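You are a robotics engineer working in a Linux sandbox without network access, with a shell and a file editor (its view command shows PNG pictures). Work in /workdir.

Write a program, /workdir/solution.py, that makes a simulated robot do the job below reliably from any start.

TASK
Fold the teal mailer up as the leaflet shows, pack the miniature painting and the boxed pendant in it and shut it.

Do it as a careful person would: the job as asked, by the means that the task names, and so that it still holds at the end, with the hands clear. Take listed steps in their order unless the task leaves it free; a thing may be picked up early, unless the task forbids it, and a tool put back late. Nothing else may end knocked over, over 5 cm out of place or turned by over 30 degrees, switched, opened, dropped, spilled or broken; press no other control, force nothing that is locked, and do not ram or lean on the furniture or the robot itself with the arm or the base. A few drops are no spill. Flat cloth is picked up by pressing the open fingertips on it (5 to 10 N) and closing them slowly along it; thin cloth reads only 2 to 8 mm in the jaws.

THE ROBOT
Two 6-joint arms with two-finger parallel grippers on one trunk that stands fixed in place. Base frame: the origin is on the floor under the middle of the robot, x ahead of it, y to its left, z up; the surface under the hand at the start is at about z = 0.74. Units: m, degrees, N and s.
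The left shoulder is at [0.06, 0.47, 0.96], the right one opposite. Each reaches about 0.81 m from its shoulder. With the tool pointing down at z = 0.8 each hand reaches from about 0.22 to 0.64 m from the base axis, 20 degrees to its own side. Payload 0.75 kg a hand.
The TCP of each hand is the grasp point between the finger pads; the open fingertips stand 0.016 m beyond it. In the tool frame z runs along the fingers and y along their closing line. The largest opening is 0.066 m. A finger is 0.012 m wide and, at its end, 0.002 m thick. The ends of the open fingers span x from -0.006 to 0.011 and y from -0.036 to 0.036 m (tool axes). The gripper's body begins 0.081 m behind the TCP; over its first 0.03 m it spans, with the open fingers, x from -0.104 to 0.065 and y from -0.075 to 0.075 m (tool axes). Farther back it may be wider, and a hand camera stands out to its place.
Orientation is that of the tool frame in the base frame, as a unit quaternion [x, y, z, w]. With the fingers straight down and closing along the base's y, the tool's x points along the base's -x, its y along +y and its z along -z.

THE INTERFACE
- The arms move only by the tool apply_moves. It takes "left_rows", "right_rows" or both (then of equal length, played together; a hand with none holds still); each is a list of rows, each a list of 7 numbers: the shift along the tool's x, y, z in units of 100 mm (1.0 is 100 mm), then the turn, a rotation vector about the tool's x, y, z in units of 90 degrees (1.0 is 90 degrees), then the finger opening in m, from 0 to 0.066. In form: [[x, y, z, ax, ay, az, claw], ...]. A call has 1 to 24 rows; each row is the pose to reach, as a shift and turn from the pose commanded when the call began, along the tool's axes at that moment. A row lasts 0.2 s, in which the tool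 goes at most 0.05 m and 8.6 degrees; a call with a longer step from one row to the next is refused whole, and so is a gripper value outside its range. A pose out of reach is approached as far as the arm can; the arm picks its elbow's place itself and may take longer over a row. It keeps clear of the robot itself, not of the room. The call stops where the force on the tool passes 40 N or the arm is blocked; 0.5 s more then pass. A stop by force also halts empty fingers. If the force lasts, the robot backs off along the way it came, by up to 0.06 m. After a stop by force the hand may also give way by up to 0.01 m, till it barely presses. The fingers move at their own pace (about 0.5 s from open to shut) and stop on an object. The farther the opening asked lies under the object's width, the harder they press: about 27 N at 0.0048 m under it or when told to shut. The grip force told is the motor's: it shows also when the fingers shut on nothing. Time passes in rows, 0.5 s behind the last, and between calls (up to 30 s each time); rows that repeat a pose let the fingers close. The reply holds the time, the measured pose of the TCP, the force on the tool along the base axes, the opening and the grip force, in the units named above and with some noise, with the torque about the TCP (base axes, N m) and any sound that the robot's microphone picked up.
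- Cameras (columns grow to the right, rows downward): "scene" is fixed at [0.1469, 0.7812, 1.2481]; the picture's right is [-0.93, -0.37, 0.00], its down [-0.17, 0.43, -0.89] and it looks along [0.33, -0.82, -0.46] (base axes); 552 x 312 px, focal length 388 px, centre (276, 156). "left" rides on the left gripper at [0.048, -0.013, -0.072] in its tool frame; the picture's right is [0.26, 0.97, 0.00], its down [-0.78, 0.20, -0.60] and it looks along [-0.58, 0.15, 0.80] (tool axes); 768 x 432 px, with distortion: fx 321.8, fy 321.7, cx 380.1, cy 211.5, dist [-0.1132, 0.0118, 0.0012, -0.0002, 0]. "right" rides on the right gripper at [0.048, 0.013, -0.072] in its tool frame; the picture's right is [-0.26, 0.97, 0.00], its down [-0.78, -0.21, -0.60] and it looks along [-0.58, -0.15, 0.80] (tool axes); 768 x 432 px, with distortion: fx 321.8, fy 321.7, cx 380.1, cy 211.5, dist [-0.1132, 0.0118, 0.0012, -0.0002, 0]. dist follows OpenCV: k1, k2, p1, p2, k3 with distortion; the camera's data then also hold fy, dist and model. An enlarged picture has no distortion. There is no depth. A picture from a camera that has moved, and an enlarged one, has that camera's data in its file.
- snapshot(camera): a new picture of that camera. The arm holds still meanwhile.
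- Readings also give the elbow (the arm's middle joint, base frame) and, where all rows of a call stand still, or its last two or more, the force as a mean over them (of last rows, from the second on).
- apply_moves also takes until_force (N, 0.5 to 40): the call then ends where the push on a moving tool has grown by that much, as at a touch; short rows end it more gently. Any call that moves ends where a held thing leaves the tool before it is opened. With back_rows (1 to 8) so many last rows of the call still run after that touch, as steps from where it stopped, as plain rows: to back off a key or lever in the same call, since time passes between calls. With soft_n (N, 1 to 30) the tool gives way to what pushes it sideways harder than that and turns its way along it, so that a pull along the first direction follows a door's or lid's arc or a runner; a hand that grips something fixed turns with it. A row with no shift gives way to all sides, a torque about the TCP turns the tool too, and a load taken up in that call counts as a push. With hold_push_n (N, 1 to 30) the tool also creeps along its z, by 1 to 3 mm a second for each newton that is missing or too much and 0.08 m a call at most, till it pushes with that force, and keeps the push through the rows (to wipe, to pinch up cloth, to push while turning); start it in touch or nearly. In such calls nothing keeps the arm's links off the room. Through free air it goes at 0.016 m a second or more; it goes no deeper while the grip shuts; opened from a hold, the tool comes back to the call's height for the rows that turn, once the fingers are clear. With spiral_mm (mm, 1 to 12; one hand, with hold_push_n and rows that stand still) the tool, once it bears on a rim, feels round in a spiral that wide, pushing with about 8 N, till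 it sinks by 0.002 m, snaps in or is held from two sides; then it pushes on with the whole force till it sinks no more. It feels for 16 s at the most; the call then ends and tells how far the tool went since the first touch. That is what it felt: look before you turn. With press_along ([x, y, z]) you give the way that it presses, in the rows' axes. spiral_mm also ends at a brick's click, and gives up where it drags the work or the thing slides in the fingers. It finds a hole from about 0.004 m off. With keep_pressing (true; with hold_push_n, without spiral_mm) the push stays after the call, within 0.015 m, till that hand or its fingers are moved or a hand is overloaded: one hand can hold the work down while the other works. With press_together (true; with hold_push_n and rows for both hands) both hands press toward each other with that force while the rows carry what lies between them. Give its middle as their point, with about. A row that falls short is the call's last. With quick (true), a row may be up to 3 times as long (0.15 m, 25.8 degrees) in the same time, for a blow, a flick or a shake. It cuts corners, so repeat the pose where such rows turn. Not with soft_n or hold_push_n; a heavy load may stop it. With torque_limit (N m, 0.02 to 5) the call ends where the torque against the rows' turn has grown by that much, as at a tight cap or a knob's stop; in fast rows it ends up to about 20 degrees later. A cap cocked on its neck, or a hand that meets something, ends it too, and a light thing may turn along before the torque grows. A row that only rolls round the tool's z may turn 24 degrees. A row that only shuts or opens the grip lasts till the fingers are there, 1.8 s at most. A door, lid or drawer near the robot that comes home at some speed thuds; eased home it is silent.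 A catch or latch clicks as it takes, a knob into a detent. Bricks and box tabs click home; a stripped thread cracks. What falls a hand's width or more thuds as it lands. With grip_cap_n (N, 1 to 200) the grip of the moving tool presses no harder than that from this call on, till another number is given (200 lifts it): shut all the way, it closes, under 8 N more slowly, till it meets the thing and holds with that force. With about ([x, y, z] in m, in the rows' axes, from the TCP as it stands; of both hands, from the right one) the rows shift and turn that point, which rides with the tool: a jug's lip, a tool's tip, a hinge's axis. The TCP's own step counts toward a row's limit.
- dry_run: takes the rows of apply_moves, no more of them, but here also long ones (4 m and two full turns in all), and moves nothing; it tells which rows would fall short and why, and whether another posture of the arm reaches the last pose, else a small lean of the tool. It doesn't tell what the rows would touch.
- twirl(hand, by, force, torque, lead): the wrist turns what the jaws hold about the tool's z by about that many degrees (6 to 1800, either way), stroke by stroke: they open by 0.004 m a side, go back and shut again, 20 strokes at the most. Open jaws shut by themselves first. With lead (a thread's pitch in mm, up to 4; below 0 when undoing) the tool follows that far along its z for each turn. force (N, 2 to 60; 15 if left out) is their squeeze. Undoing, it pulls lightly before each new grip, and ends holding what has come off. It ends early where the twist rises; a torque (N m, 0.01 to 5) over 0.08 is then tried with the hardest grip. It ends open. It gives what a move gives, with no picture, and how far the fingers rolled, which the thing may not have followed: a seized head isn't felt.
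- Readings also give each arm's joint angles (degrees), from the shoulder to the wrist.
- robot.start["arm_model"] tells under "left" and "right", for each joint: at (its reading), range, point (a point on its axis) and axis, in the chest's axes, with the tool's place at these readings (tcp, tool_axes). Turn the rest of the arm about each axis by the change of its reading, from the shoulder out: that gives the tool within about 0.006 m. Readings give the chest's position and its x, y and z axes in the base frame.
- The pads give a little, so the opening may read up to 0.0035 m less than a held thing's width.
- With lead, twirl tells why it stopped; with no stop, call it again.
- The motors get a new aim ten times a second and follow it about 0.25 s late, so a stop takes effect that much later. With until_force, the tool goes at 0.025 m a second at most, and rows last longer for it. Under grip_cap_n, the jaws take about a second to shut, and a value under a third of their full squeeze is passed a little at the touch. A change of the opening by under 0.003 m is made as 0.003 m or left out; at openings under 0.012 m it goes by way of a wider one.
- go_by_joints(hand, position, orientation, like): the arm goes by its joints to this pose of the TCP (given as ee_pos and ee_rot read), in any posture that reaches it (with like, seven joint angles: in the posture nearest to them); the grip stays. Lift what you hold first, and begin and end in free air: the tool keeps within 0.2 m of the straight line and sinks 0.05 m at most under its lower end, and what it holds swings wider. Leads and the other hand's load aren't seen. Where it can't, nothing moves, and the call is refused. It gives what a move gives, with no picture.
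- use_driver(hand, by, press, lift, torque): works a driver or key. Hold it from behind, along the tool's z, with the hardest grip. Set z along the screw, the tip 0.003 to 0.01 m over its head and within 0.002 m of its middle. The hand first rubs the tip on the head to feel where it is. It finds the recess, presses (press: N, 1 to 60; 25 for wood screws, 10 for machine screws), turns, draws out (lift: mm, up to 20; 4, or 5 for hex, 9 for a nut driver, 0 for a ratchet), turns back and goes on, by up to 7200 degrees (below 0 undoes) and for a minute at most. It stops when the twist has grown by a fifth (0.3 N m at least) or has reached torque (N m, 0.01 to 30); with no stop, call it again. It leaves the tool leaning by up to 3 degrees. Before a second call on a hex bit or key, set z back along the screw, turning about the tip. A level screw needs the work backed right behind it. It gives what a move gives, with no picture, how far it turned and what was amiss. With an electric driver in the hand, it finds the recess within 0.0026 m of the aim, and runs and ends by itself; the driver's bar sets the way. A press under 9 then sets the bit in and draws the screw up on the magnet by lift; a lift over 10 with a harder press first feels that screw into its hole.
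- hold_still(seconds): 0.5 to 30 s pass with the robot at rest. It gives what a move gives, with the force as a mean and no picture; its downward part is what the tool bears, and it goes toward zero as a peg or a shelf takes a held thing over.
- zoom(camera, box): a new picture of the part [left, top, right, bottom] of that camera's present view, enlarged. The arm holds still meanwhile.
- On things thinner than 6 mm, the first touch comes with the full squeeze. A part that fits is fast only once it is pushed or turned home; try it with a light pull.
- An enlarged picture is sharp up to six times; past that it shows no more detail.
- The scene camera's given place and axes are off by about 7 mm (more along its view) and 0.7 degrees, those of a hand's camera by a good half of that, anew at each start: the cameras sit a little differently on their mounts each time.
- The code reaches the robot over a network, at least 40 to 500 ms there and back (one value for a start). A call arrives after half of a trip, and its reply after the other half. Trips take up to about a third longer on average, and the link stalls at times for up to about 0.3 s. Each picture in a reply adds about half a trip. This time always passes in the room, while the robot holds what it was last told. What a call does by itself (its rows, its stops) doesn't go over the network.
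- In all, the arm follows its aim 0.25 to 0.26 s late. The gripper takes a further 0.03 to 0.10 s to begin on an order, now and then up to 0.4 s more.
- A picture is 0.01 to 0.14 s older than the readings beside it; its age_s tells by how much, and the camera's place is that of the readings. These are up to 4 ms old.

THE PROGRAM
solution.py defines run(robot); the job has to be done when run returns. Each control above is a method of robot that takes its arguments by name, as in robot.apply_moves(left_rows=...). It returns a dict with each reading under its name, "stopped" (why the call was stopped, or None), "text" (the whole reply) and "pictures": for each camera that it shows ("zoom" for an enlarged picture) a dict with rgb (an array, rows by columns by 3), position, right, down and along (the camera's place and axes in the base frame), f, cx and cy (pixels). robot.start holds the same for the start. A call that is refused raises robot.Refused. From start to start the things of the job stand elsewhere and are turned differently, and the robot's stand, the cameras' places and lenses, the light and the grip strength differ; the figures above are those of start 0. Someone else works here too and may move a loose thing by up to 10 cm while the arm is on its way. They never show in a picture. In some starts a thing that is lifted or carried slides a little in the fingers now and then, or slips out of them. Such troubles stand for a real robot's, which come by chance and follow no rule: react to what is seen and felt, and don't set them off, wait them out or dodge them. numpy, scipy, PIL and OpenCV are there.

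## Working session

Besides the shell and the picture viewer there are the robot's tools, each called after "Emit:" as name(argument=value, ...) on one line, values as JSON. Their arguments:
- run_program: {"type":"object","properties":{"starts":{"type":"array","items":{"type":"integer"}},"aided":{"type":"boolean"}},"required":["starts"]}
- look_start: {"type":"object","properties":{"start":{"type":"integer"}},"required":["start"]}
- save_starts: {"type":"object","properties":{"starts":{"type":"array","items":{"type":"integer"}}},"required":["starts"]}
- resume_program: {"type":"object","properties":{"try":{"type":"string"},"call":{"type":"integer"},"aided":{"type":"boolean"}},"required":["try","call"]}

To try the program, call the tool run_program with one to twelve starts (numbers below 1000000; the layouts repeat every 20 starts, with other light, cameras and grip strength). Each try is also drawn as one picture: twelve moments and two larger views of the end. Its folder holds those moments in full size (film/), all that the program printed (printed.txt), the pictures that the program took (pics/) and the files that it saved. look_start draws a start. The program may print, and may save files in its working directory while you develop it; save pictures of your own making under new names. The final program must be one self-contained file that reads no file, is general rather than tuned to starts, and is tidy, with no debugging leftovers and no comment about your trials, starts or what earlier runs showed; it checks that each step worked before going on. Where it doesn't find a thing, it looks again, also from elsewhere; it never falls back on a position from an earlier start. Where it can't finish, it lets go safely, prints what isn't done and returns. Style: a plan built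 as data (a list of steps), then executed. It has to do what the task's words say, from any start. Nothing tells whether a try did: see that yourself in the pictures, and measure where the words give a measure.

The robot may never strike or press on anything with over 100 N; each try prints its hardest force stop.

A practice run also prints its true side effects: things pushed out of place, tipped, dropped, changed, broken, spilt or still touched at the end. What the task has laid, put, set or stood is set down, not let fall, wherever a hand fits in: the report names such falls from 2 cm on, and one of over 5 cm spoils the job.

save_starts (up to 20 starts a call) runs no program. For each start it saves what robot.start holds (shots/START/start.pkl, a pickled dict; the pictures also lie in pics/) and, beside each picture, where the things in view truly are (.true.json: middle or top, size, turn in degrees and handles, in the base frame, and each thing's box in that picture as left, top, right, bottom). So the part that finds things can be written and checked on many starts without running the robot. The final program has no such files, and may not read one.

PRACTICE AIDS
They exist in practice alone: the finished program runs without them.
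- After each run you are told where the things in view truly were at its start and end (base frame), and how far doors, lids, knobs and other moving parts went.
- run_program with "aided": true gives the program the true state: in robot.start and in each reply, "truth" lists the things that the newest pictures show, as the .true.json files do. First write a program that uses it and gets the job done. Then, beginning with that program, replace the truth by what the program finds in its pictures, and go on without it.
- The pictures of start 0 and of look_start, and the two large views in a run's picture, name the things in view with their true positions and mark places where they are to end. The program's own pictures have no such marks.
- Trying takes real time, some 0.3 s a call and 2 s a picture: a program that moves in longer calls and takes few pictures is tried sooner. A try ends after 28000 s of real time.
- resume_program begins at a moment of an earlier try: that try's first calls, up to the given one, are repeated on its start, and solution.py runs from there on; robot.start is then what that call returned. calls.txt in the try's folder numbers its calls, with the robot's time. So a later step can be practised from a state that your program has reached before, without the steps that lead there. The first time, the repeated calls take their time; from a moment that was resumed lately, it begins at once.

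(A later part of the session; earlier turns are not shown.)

```bash
cd /workdir && cat dev/core.py
```

```text
"""Folds a roll-end mailer, packs two things in it and shuts it, with two soft arms and three cameras."""
import re

import cv2
import numpy as np
from scipy.spatial.transform import Rotation as Rot

TABLE = 0.74
SIDE = {'left': -1, 'right': 1}
HAND_OF = {-1: 'left', 1: 'right'}
UPPER, FORE, WRIST, KINK = 0.30585, 0.3, 0.19973, np.radians(11.226)
TIP = np.array([0.0025, 0, 0.016])
STIFFNESS = np.array([70, 280, 350, 50, 100, 20.0])
OPEN = 0.066


class Trouble(Exception):
    """A step cannot go on as planned."""


def turn(axis, deg):
    axis = np.array(axis, float)
    return Rot.from_rotvec(axis / np.linalg.norm(axis) * np.radians(deg)).as_matrix()


def rot_z(a):
    c, s = np.cos(a), np.sin(a)
    return np.array([[c, -s, 0], [s, c, 0], [0, 0, 1.0]])


def rot_y(a):
    c, s = np.cos(a), np.sin(a)
    return np.array([[c, 0, s], [0, 1.0, 0], [-s, 0, c]])


def yawed(deg):
    return rot_z(np.radians(deg))


def heading(deg):
    return yawed(deg)[:, 0]


def cos(deg):
    return np.cos(np.radians(deg))


def sin(deg):
    return np.sin(np.radians(deg))


def shoulder(side):
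    return np.array([0.06, -0.47 * side, 0.96])


def rotation(vector):
    return cv2.Rodrigues(np.array(vector, float))[0]


def chain(side, q, trim=np.zeros(12)):
    """TCP place and axes, and a point and direction for each joint's axis.

    An arm's trim holds six joint offsets, its base's shift and turn, and its camera's shift and turn."""
    q = q + trim[:6]
    s, A = shoulder(side) + trim[6:9], rotation(trim[9:12]) @ rot_z(q[0])
    elbow = s + A @ rot_y(q[1] + KINK)[:, 2] * UPPER
    B = A @ rot_y(q[1] + q[2])
    wrist = elbow + B[:, 2] * FORE
    C = B @ rot_z(q[3])
    R = C @ rot_y(q[4]) @ rot_z(q[5])
    return (wrist + R[:, 2] * WRIST, R, np.array([s, s, elbow, wrist, wrist, wrist]),
            np.array([A[:, 2], A[:, 1], A[:, 1], B[:, 2], C[:, 1], R[:, 2]]))


def forward(side, q, trim=np.zeros(12)):
    return chain(side, q, trim)[:2]


def inverse(side, p, R, trim=np.zeros(12)):
    base = rotation(trim[9:12])
    w, R = base.T @ (p - R[:, 2] * WRIST - shoulder(side) - trim[6:9]), base.T @ R
    c = (w @ w - UPPER ** 2 - FORE ** 2) / (2 * UPPER * FORE)
    if c > 0.995:
        raise Trouble(f'the {HAND_OF[side]} hand cannot reach {p.round(3)}')
    bend = np.arccos(c)
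    q0 = np.arctan2(w[1], w[0])
    q1 = np.arctan2(np.hypot(w[0], w[1]), w[2]) - np.arctan2(FORE * np.sin(bend), UPPER + FORE * c) - KINK
    M = (rot_z(q0) @ rot_y(q1 + bend + KINK)).T @ R
    return np.array([q0, q1, bend + KINK, np.arctan2(M[1, 2], M[0, 2]),
                     np.arccos(np.clip(M[2, 2], -1, 1)), np.arctan2(M[2, 1], -M[2, 0])]) - trim[:6]


def friction_lag(q, way):
    """How far each joint trails its command, by the way (-1 to 1) it last moved."""
    load = 0.7 * np.sin(q[1] + KINK) + 0.3 * np.sin(q[1] + q[2])
    rising = np.array([.2, np.interp(load, [.4, .65, .8, .9], [.45, .3, .12, -.25]),
                       np.interp(load, [.4, .65, .85], [.4, .5, 1]), .25, .25, .3])
    falling = np.array([-.2, np.interp(load, [.37, .62, .71, .85], [-.52, -1.05, -1.4, -2]),
                        np.interp(load, [.4, .65, .8, .9], [-.5, -.35, -.15, .15]), -.25, -.3, -.3])
    return np.radians((rising + falling) / 2 + (rising - falling) / 2 * way)


class Hand:
    """One soft arm. Goals are true fingertip poses; commands allow for joint offsets, friction and load."""

    def __init__(self, side):
        self.side, self.name = side, HAND_OF[side]
        self.trim = np.zeros(18)
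        self.way = np.zeros(6)
        self.finger = 0         # the fingertip that goals refer to: -1 or 1 along tool y, 0 for their middle
        self.squeeze = 0.0      # how far the asked opening lies under the expected one
        self.gap = OPEN
        self.load = None        # the thing that it carries

    def read(self, reply):
        R = Rot.from_quat(reply[self.name + '_ee_rot']).as_matrix()
        self.q = inverse(self.side, np.array(reply[self.name + '_ee_pos']), R)
        self.opening = reply[self.name + '_finger_gap']

    def restart(self, command=None):
        """Take the measured pose as the goal."""
        self.goal = self.pose()
        self.push = np.zeros(3)
        self.command = self.q + friction_lag(self.q, self.way) if command is None else command

    def pose(self):
        return forward(self.side, self.q, self.trim)

    def joints(self, p, R):
        return inverse(self.side, p, R, self.trim)

    def lever(self, gap=None):
        return TIP + [0, self.finger * (self.gap if gap is None else gap) / 2, 0]

    def tip(self):
        p, R = self.pose()
        return p + R @ self.lever()

    def aim(self):
        p, R = self.goal
        return p + R @ self.lever()

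    def jacobian(self, q):
        p, R, points, axes = chain(self.side, q)
        return np.cross(axes, p + R @ self.lever() - points)

    def missing_push(self):
        """The further force that would bring the fingertip to its goal."""
        J = self.jacobian(self.q)
        return np.linalg.solve(J.T @ (J / STIFFNESS[:, None]), self.aim() - self.tip())

    def path(self, stops, speed=0.03, spin=6, rest=0):
        """Rows (tip, axes, gap, push) through stops given alike; None keeps a value, but drops a push."""
        last, rows = (self.aim(), self.goal[1], self.gap, self.push), []
        for stop in stops:
            p0, R0, gap0, push0 = last
            p, R, gap, push = (list(stop) + [None] * 3)[:4]
            last = p, R, gap, push = (p0 if p is None else np.array(p, float), R0 if R is None else R,
                                      gap0 if gap is None else gap, np.zeros(3) if push is None else np.array(push, float))
            twist = Rot.from_matrix(R0.T @ R).as_rotvec()
            n = max(1, int(np.ceil(max(np.linalg.norm(p - p0) / speed, np.degrees(np.linalg.norm(twist)) / spin,
                                       np.linalg.norm((push - push0) * [1, 1, .25]) / 1.3))))
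            rows += [(p0 + (p - p0) * t, R0 @ rotation(twist * t), gap0 + (gap - gap0) * t,
                      push0 + (push - push0) * t) for t in np.arange(1, n + 1) / n]
        return rows + rows[-1:] * rest

    def swing(self, p=None, R=None, gap=None):
        """Like path, through free air, turning the way that the joints allow."""
        p0 = self.aim()
        p, R, gap = p0 if p is None else p, self.goal[1] if R is None else R, self.gap if gap is None else gap
        qa, qb = self.joints(*self.goal), self.joints(p - R @ self.lever(gap), R)
        n = 1 + int(max(np.degrees(np.abs(qb - qa)[[0, 3, 4, 5]]).max() / 6, np.linalg.norm(p - p0) / 0.03))
        return self.path([(p0 + (p - p0) * t, forward(self.side, qa + (qb - qa) * t, self.trim)[1],
                           self.gap + (gap - self.gap) * t) for t in np.arange(1, n + 1) / n], 0.035, 7)

    def states(self, rows):
        out, way = [], self.way
        before = self.joints(*self.goal)
        for p, R, gap, push in rows:
            goal = (p - R @ self.lever(gap), R)
            q = self.joints(*goal)
            way, before = np.clip(way + np.degrees(q - before) / 0.15, -1, 1), q
            out.append((q + friction_lag(q, way) + self.jacobian(q) @ push / STIFFNESS, gap, way, goal, push))
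        return out

    def rows(self, states):
        origin, axes = forward(self.side, self.command)
        out = []
        for command, gap, *_ in states:
            p, R = forward(self.side, command)
            out.append([*map(float, axes.T @ (p - origin) * 10),
                        *map(float, Rot.from_matrix(axes.T @ R).as_rotvec() / (np.pi / 2)),
                        float(np.clip(gap - self.squeeze, 0, OPEN))])
        return out


class Arms:
    """Plays fingertip paths on one hand or both."""

    def __init__(self, robot):
        self.robot = robot
        self.hands = {side: Hand(side) for side in HAND_OF}
        self.clicks = 0
        self.take(robot.start)
        for hand in self.hands.values():
            hand.restart(hand.q)

    def take(self, reply):
        self.clicks += len(re.findall(r'^heard:.*click', reply.get('text', ''), re.M))
        for hand in self.hands.values():
            hand.read(reply)

    def dwell(self, seconds):
        self.take(self.robot.hold_still(seconds=seconds))

    def play(self, paths, **options):
        n = max(map(len, paths.values()))
        states = {hand: hand.states(rows + rows[-1:] * (n - len(rows))) for hand, rows in paths.items()}
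        i = stops = 0
        while i < n:
            reply = self.robot.apply_moves(**{hand.name + '_rows': hand.rows(s[i:i + 24]) for hand, s in states.items()},
                                           **options)
            self.take(reply)
            why = str(reply['stopped'] or '')
            i = min(n, i + (int(re.search(r'row (\d+)', why)[1]) if 'left the tool' in why else 24))
            for hand, s in states.items():
                hand.command, hand.gap, hand.way, hand.goal, hand.push = s[i - 1]
                if why:
                    hand.command = hand.q
                if hand.load and hand.opening < hand.load.width - 0.01:
                    why, hand.load = f'the {hand.load.name} slipped out of the fingers', None
            if why and 'left the tool' not in why or 'out of reach' in reply['text']:
                for hand in self.hands.values():
                    if hand in states or f'({hand.name} hand)' in why:
                        hand.restart(hand.q)
                raise Trouble(why or 'a pose was out of reach')
            i -= bool(why) and i == n and stops < 3
            stops += bool(why)

    def go(self, hand, *stops, speed=0.03, spin=6, rest=0, **options):
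        self.play({hand: hand.path(stops, speed, spin, rest)}, **options)

    def fly(self, *moves):
        """Each move is (hand, tip, axes, gap), through free air; what the hand trails by is then allowed for."""
        self.play({hand: hand.swing(*target) for hand, *target in moves})
        for hand, *_ in moves:
            hand.command = hand.command + 0.7 * (hand.q + friction_lag(hand.q, hand.way) - hand.command)
```

```bash
cd /workdir && cat dev/see.py
```

```text
def rectangle(x0, x1, y0, y1):
    return [(x0, y0), (x1, y0), (x1, y1), (x0, y1)]


def mailer_parts():
    """name: (parent, a point of the hinge, its axis, outline), in mm on the flat blank; x to its right, y to its lid."""
    tuck = [(72.4, 209.1), (72.4, 238), (70, 251), (63, 259), (52, 263)]
    parts = {'base': (None, None, None, rectangle(-89.1, 89.1, -52.2, 52.4)),
             'front wall': ('base', (0, -51.4), (-1, 0), rectangle(-85.8, 85.8, -110.4, -50.6)),
             'back wall': ('base', (0, 51.6), (1, 0), rectangle(-85.8, 85.8, 50.8, 111.2)),
             'lid': ('back wall', (0, 110.4), (1, 0), rectangle(-78, 78, 109.6, 210.7)),
             'tuck flap': ('lid', (0, 209.9), (1, 0), tuck + [(-x, y) for x, y in tuck[::-1]])}
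    ear = [(84.2, 54.3), (130, 54.3), (132.6, 57.5), (132.6, 93), (106.5, 107), (84.2, 108.5)]
    for side, word in HAND_OF.items():
        for name, parent, x, outline in (
                ('front ear', 'front wall', 85, [(x, -y) for x, y in ear]),
                ('back ear', 'back wall', 85, ear),
                ('outer wall', 'base', 88.3, rectangle(87.5, 148, -53, 53)),
                ('wall top', f'{word} outer wall', 147.2, rectangle(146.4, 155, -49, 49)),
                ('inner wall', f'{word} wall top', 154.2, [(153.4, -48.7), (211.1, -46), (211.1, 46), (153.4, 48.7)]),
                ('lid wing', 'lid', 77.2, [(76.4, 112), (90, 115), (100, 121.6), (110, 131.5), (120, 144.5),
                                           (126.9, 155), (126.9, 185.5), (76.4, 204.3)])):
            parts[f'{word} {name}'] = (parent, (side * x, 0), (0, -side), [(side * x, y) for x, y in outline])
    return parts


def teal(r, g, b):
    return (g - r > 0.1 * (g + r) + 10) & (b < 1.3 * g) & (g < 1.4 * b), g - r


def purple(r, g, b):
    return (b - g > 0.08 * (b + g) + 5) & (r > 0.95 * g) & (b > 1.08 * r), b - g


def pink(r, g, b):
    return (b - g > 0.02 * (b + g) + 3) & (r > 1.12 * g) & (r >= b), b - g


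def disc(size):
    return cv2.getStructuringElement(cv2.MORPH_ELLIPSE, (size, size))


def unit(v):
    return v / np.maximum(np.linalg.norm(v, axis=-1, keepdims=True), 1e-12)


def sample(image, uv, outside=0):
    flat = np.clip(uv.reshape(-1, 2), -9, 9999).astype(np.float32)
    out = [cv2.remap(image, part[None], None, cv2.INTER_LINEAR, borderValue=outside)[0]
           for part in np.split(flat, range(30000, len(flat), 30000)) if len(part)]
    return np.concatenate(out or [np.zeros(0)]).reshape(uv.shape[:-1])


class View:
    """A picture and where it was taken from."""

    def __init__(self, picture, trim, hand=None):
        self.picture, self.trim, self.side = picture, trim, hand.side if hand else 0
        self.q = hand.q if hand else None
        self.f = picture['f']
        self.slip = np.zeros(6)     # this picture's own shift and turn, beyond the trim
        self.rgb = cv2.GaussianBlur(np.asarray(picture['rgb'], np.float32), (0, 0), 0.7).transpose(2, 0, 1)
        r, g, b = self.rgb
        grey = (abs(r - g) < 0.06 * (r + g) + 7) & (abs(g - b) < 0.08 * (g + b) + 7) & (g < 125)
        self.machine = cv2.dilate(cv2.morphologyEx(grey.astype(np.uint8), cv2.MORPH_OPEN, disc(9)), disc(5)) > 0
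        self.maps = {}
        self.settle()

    def settle(self):
        """Work out the camera's place and axes, and how they change with its trim and slip."""
        place = np.array(self.picture['position'], float)
        axes = Rot.from_matrix(np.array([self.picture[k] for k in ('right', 'down', 'along')]).T).as_matrix()
        R, self.motion = np.eye(3), np.zeros((6, 18))
        if self.side:
            (p0, R0), (p, R, points, joints) = forward(self.side, self.q), chain(self.side, self.q, self.trim)
            place, axes = p + R @ R0.T @ (place - p0), R @ R0.T @ axes
            self.motion[:, :6] = np.c_[np.cross(joints, place - points), joints].T
            self.motion[:, 6:12] = np.eye(6)
            self.motion[:3, 9:12] = np.cross(np.eye(3), place - points[0]).T
        self.motion[:3, 12:15] = self.motion[3:, 15:] = R
        self.place = place + R @ self.trim[12:15] + self.slip[:3]
        self.axes = rotation(self.slip[3:]) @ rotation(R @ self.trim[15:]) @ axes

    def pixels(self, points):
        x, y, z = np.moveaxis((points - self.place) @ self.axes, -1, 0)
        x, y = x / np.maximum(z, 1e-3), y / np.maximum(z, 1e-3)
        k1, k2, p1, p2, k3 = self.picture.get('dist', np.zeros(5))
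        r2 = np.minimum(x * x + y * y, 4)
        k = 1 + r2 * (k1 + r2 * (k2 + r2 * k3))
        x, y = x * k + 2 * p1 * x * y + p2 * (r2 + 2 * x * x), y * k + p1 * (r2 + 2 * y * y) + 2 * p2 * x * y
        return np.stack([self.f * x + self.picture['cx'] - 0.5,
                         self.picture.get('fy', self.f) * y + self.picture['cy'] - 0.5], -1)

    def shows(self, colour):
        """Per pixel: 1 in this colour, -1 not, 0 where something may hide it; and the colour's slopes."""
        if colour not in self.maps:
            mask, level = colour(*self.rgb)
            hidden = self.machine
            if colour is not teal:
                mask = cv2.morphologyEx(mask.astype(np.uint8), cv2.MORPH_CLOSE, disc(9)) > 0
            self.maps[colour] = (np.where(mask, 1, np.where(hidden, 0, -1)).astype(np.float32),
                                 *(cv2.Sobel(level, cv2.CV_32F, *d) / 8 for d in ((1, 0), (0, 1))))
        return self.maps[colour]


class Thing:
    """Convex plates hinged to one another, standing on the table. State: x, y, yaw and each hinge's angle."""

    def __init__(self, name, colour, thickness, parts, cut=False):
        self.name, self.colour, self.parts, self.names = name, colour, parts, list(parts)
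        self.thickness, self.floor = thickness / 1000, TABLE
        self.state = np.zeros(2 + len(parts))
        outlines = [cv2.convexHull(np.float32(part[3]))[:, 0].astype(float) / 1000 for part in parts.values()]

        def inside(p, outline):
            return cv2.pointPolygonTest(np.float32(outline * 1000), tuple(p * 1000), False) > 0

        self.moves = np.eye(len(parts), dtype=bool)     # [part, hinge]: whether that hinge carries that part
        self.planes, rims, face = [], [], []
        for i, (outline, (parent, *_)) in enumerate(zip(outlines, parts.values())):
            if parent:
                self.moves[i] |= self.moves[self.names.index(parent)]
            planes = [(0, 0, 1, self.thickness, 1), (0, 0, -1, 0, 1)]
            for a, b in zip(outline, np.roll(outline, -1, 0)):
                d, n = unit(b - a), max(1, round(np.linalg.norm(b - a) / (0.005 if cut else 0.002)))
                crease = any(inside((a + b) / 2, other) for other in outlines if other is not outline)
                planes.append((d[1], -d[0], 0, d[1] * a[0] - d[0] * a[1], crease or not cut))
                rims += [(i, *(a + (b - a) * (k + 0.5) / n), z, *d, 0) for k in range(n) for z in (0, self.thickness)]
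            self.planes.append(np.array(planes, float))
            step = 0.016 if cut else 0.008
            grid = np.mgrid[-0.3:0.3:step, -0.3:0.3:step].reshape(2, -1).T + step / 2
            grid = grid[(grid @ self.planes[i][2:, :2].T < self.planes[i][2:, 3]).all(1)]
            face += [(i, *p, z) for p in grid for z in ((self.thickness,) if cut else (0, self.thickness))]
        self.rims, self.face = np.array(rims), np.array(face)

    @property
    def centre(self):
        return np.array([*self.state[:2], self.floor])

    @property
    def yaw(self):
        return np.degrees(self.state[2])

    def __getitem__(self, name):
        return np.degrees(self.state[2 + self.names.index(name)])

    def __setitem__(self, name, deg):
        self.state[2 + self.names.index(name)] = np.radians(deg)

    def frames(self):
        """Each part's axes and origin, and a point and the direction of its hinge (of the first: the upright)."""
        R, t, point, axis = [rot_z(self.state[2])], [self.centre], [self.centre], [np.array([0, 0, 1.0])]
        for (parent, pivot, way, _), angle in zip(list(self.parts.values())[1:], self.state[3:]):
            k, pivot, way = self.names.index(parent), np.array([*np.divide(pivot, 1000), self.thickness / 2]), np.array([*way, 0.0])
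            point.append(t[k] + R[k] @ pivot)
            axis.append(R[k] @ way)
            R.append(R[k] @ rotation(way * angle))
            t.append(point[-1] - R[-1] @ pivot)
        return tuple(map(np.array, (R, t, point, axis)))

    def placed(self, rows, frames=None):
        R, t, *_ = frames or self.frames()
        part = rows[:, 0].astype(int)
        return np.einsum('nij,nj->ni', R[part], rows[:, 1:4]) + t[part]

    def cast(self, origin, rays, frames):
        """How far each ray goes till it meets the thing, and whether it meets its colour there."""
        far, coloured = np.full(len(rays), np.inf), np.zeros(len(rays), bool)
        for planes, R, t in zip(self.planes, *frames[:2]):
            normals = planes[:, :3] @ R.T
            toward = normals @ rays.T
            reach = (planes[:, 3] - 5e-5 - normals @ (origin - t))[:, None] / (toward + 1e-12)
            entries = np.where(toward < 0, reach, -np.inf)
            entry = entries.max(0)
            hit = (entry > 0) & (entry < far) & (entry < np.where(toward < 0, np.inf, reach).min(0))
            far[hit], coloured[hit] = entry[hit], planes[entries[:, hit].argmax(0), 4] > 0
        return far, coloured

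    def match(self, view, radius, only=None):
        """For the colour's borders that this view should show: their parts, how many pixels off each is found
        (nan: not found), how that changes with the state and with the camera, and how uncertain it is."""
        frames, (shown, slope_u, slope_v) = self.frames(), view.shows(self.colour)
        rims = self.rims if only is None else self.rims[only[self.rims[:, 0].astype(int)]]
        points = self.placed(rims, frames)
        keep = sample(abs(shown), view.pixels(points)) > (0.5 if radius < 8 else -1)
        rims, points = rims[keep], points[keep]
        part, rays = rims[:, 0].astype(int), unit(points - view.place)
        far = np.linalg.norm(points - view.place, axis=1)
        out = unit(np.cross(rays, np.einsum('nij,nj->ni', frames[0][part], rims[:, 4:])))
        probes = rays + out * np.array([0, -2.5, -0.8, 0.8, 2.5])[:, None, None] / view.f
        met, coloured = (a.reshape(5, -1) for a in self.cast(view.place, probes.reshape(-1, 3), frames))
        keep = ((met[0] > far - 0.001) & (coloured[1] == coloured[2]) & (coloured[2] != coloured[3])
                & (coloured[3] == coloured[4]) & (far > 0.03))
        part, points, far, out = part[keep], points[keep], far[keep], (out * np.where(coloured[1], 1, -1)[:, None])[keep]

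        uv = view.pixels(points)
        way = view.pixels(points + out * far[:, None] / view.f) - uv
        steps = np.arange(-radius - 3, radius + 4)
        line = uv[:, None] + way[:, None] * steps[:, None]
        seen, gu, gv = (sample(image, line) for image in (shown, slope_u, slope_v))
        fall = -(gu * way[:, :1] + gv * way[:, 1:])
        before, peak, after = fall[:, 2:-4], fall[:, 3:-3], fall[:, 4:-2]
        found = ((peak >= before) & (peak > after) & (peak > 3) & (seen[:, 1:-5] > 0) & (seen[:, 5:-1] < -0.3)
                 & (peak > 0.75 * np.hypot(gu, gv)[:, 3:-3] * np.linalg.norm(way, axis=1)[:, None]))
        offsets = steps[3:-3] + 0.5 * (before - after) / np.minimum(before - 2 * peak + after, -1e-6)
        nearest = np.where(found, abs(offsets), np.inf).argmin(1)
        offset = np.where(found.any(1), offsets[np.arange(len(uv)), nearest], np.nan)
        keep = found.any(1) | (abs(seen[:, radius:radius + 7]).min(1) > 0.01) & (abs(seen[:, radius:radius + 7]).mean(1) > 0.7)

        pull = out * view.f / far[:, None]
        by_turns = np.einsum('ni,nki->nk', pull, np.cross(frames[3], points[:, None] - frames[2])) * self.moves[part]
        by_camera = -np.c_[pull, np.cross(points - view.place, pull)]
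        return [a[keep] for a in (part, offset, np.c_[pull[:, :2], by_turns], by_camera, np.hypot(0.5, 0.0005 * view.f / far))]

    def evidence(self, views, only=None, radius=3):
        """How many border points are found where they should be, and how many are looked for."""
        matches = [self.match(view, radius, only) for view in views]
        return sum((abs(m[1]) < radius - 2 + 1.5 * m[4]).sum() for m in matches), sum(len(m[1]) for m in matches)

    def search(self, views, reach, step, swing, stride):
        """Move to the place within reach (m) and swing (degrees) that covers most of the colour; tell how well."""
        points = self.placed(self.face) - self.centre
        shifts = np.mgrid[-reach:reach + 1e-6:step, -reach:reach + 1e-6:step, 0:1].reshape(3, -1).T
        turns = np.arange(-swing, swing + 1e-6, stride)
        scores = np.array([sum(sample(view.shows(self.colour)[0],
                                      view.pixels(self.centre + shifts[:, None] + points @ yawed(a).T)).mean(1)
                               for view in views) for a in turns])
        scores -= 0.004 * ((shifts ** 2).sum(1) / reach ** 2 + (turns[:, None] / max(swing, 1)) ** 2)
        a, k = np.unravel_index(scores.argmax(), scores.shape)
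        self.state[:3] += [*shifts[k, :2], np.radians(turns[a])]
        return scores.max()

    def scan(self, views, name, low, high):
        """Set one hinge to the angle that the pictures bear out best."""
        only, scores, angles = np.array(self.names) == name, [], np.arange(low, high + 1, 3)
        for angle in angles:
            self[name] = angle
            good, tried = self.evidence(views, only, 5)
            scores.append(good - 0.4 * tried)
        self[name] = angles[np.argmax(np.convolve(scores, [0.5, 1, 0.5], 'same'))]

    def fit(self, views, spread, radii, slip=(0.0006, 0.15), trims=(), only=None):
        """Fit the state (known to within spread) and these camera trims to the borders; tell the state's spread."""
        n = len(self.state)
        blocks = [self.state, *(trim for trim, _ in trims), *(view.slip for view in views)]
        means = np.r_[self.state, np.zeros(18 * len(trims) + 6 * len(views))]
        prior = np.r_[spread, *(s for _, s in trims), np.tile(np.repeat([slip[0], np.radians(slip[1])], 3), len(views))] ** -2.0
        for radius in radii:
            rows = []
            for i, view in enumerate(views):
                _, offset, by_state, by_camera, noise = self.match(view, radius, only)
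                J = np.zeros((len(offset), len(means)))
                J[:, :n] = by_state
                for k, (trim, _) in enumerate(trims):
                    if trim is view.trim:
                        J[:, n + 18 * k:][:, :18] = by_camera @ view.motion
                J[:, len(means) - 6 * len(views) + 6 * i:][:, :6] = by_camera
                rows.append(np.c_[offset, noise, J][np.isfinite(offset)])
            rows = np.concatenate(rows)
            offset, noise, J, change = rows[:, 0], rows[:, 1], rows[:, 2:], np.zeros(len(means))
            for tolerance in (radius, radius / 2, radius / 4, radius / 6, radius / 6):
                weight = 1 / (1 + ((offset - J @ change) / np.maximum(tolerance, noise)) ** 2) ** 2 / (2 * noise) ** 2
                information = J.T @ (J * weight[:, None]) + np.diag(prior)
                change = np.linalg.solve(information, J.T @ (weight * offset) + prior * (means - np.concatenate(blocks)))
            for block, part in zip(blocks, np.split(change, np.cumsum([len(b) for b in blocks]))):
                block += part
            for view in views:
                view.settle()
        return np.sqrt(np.diag(np.linalg.inv(information))[:n])
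```

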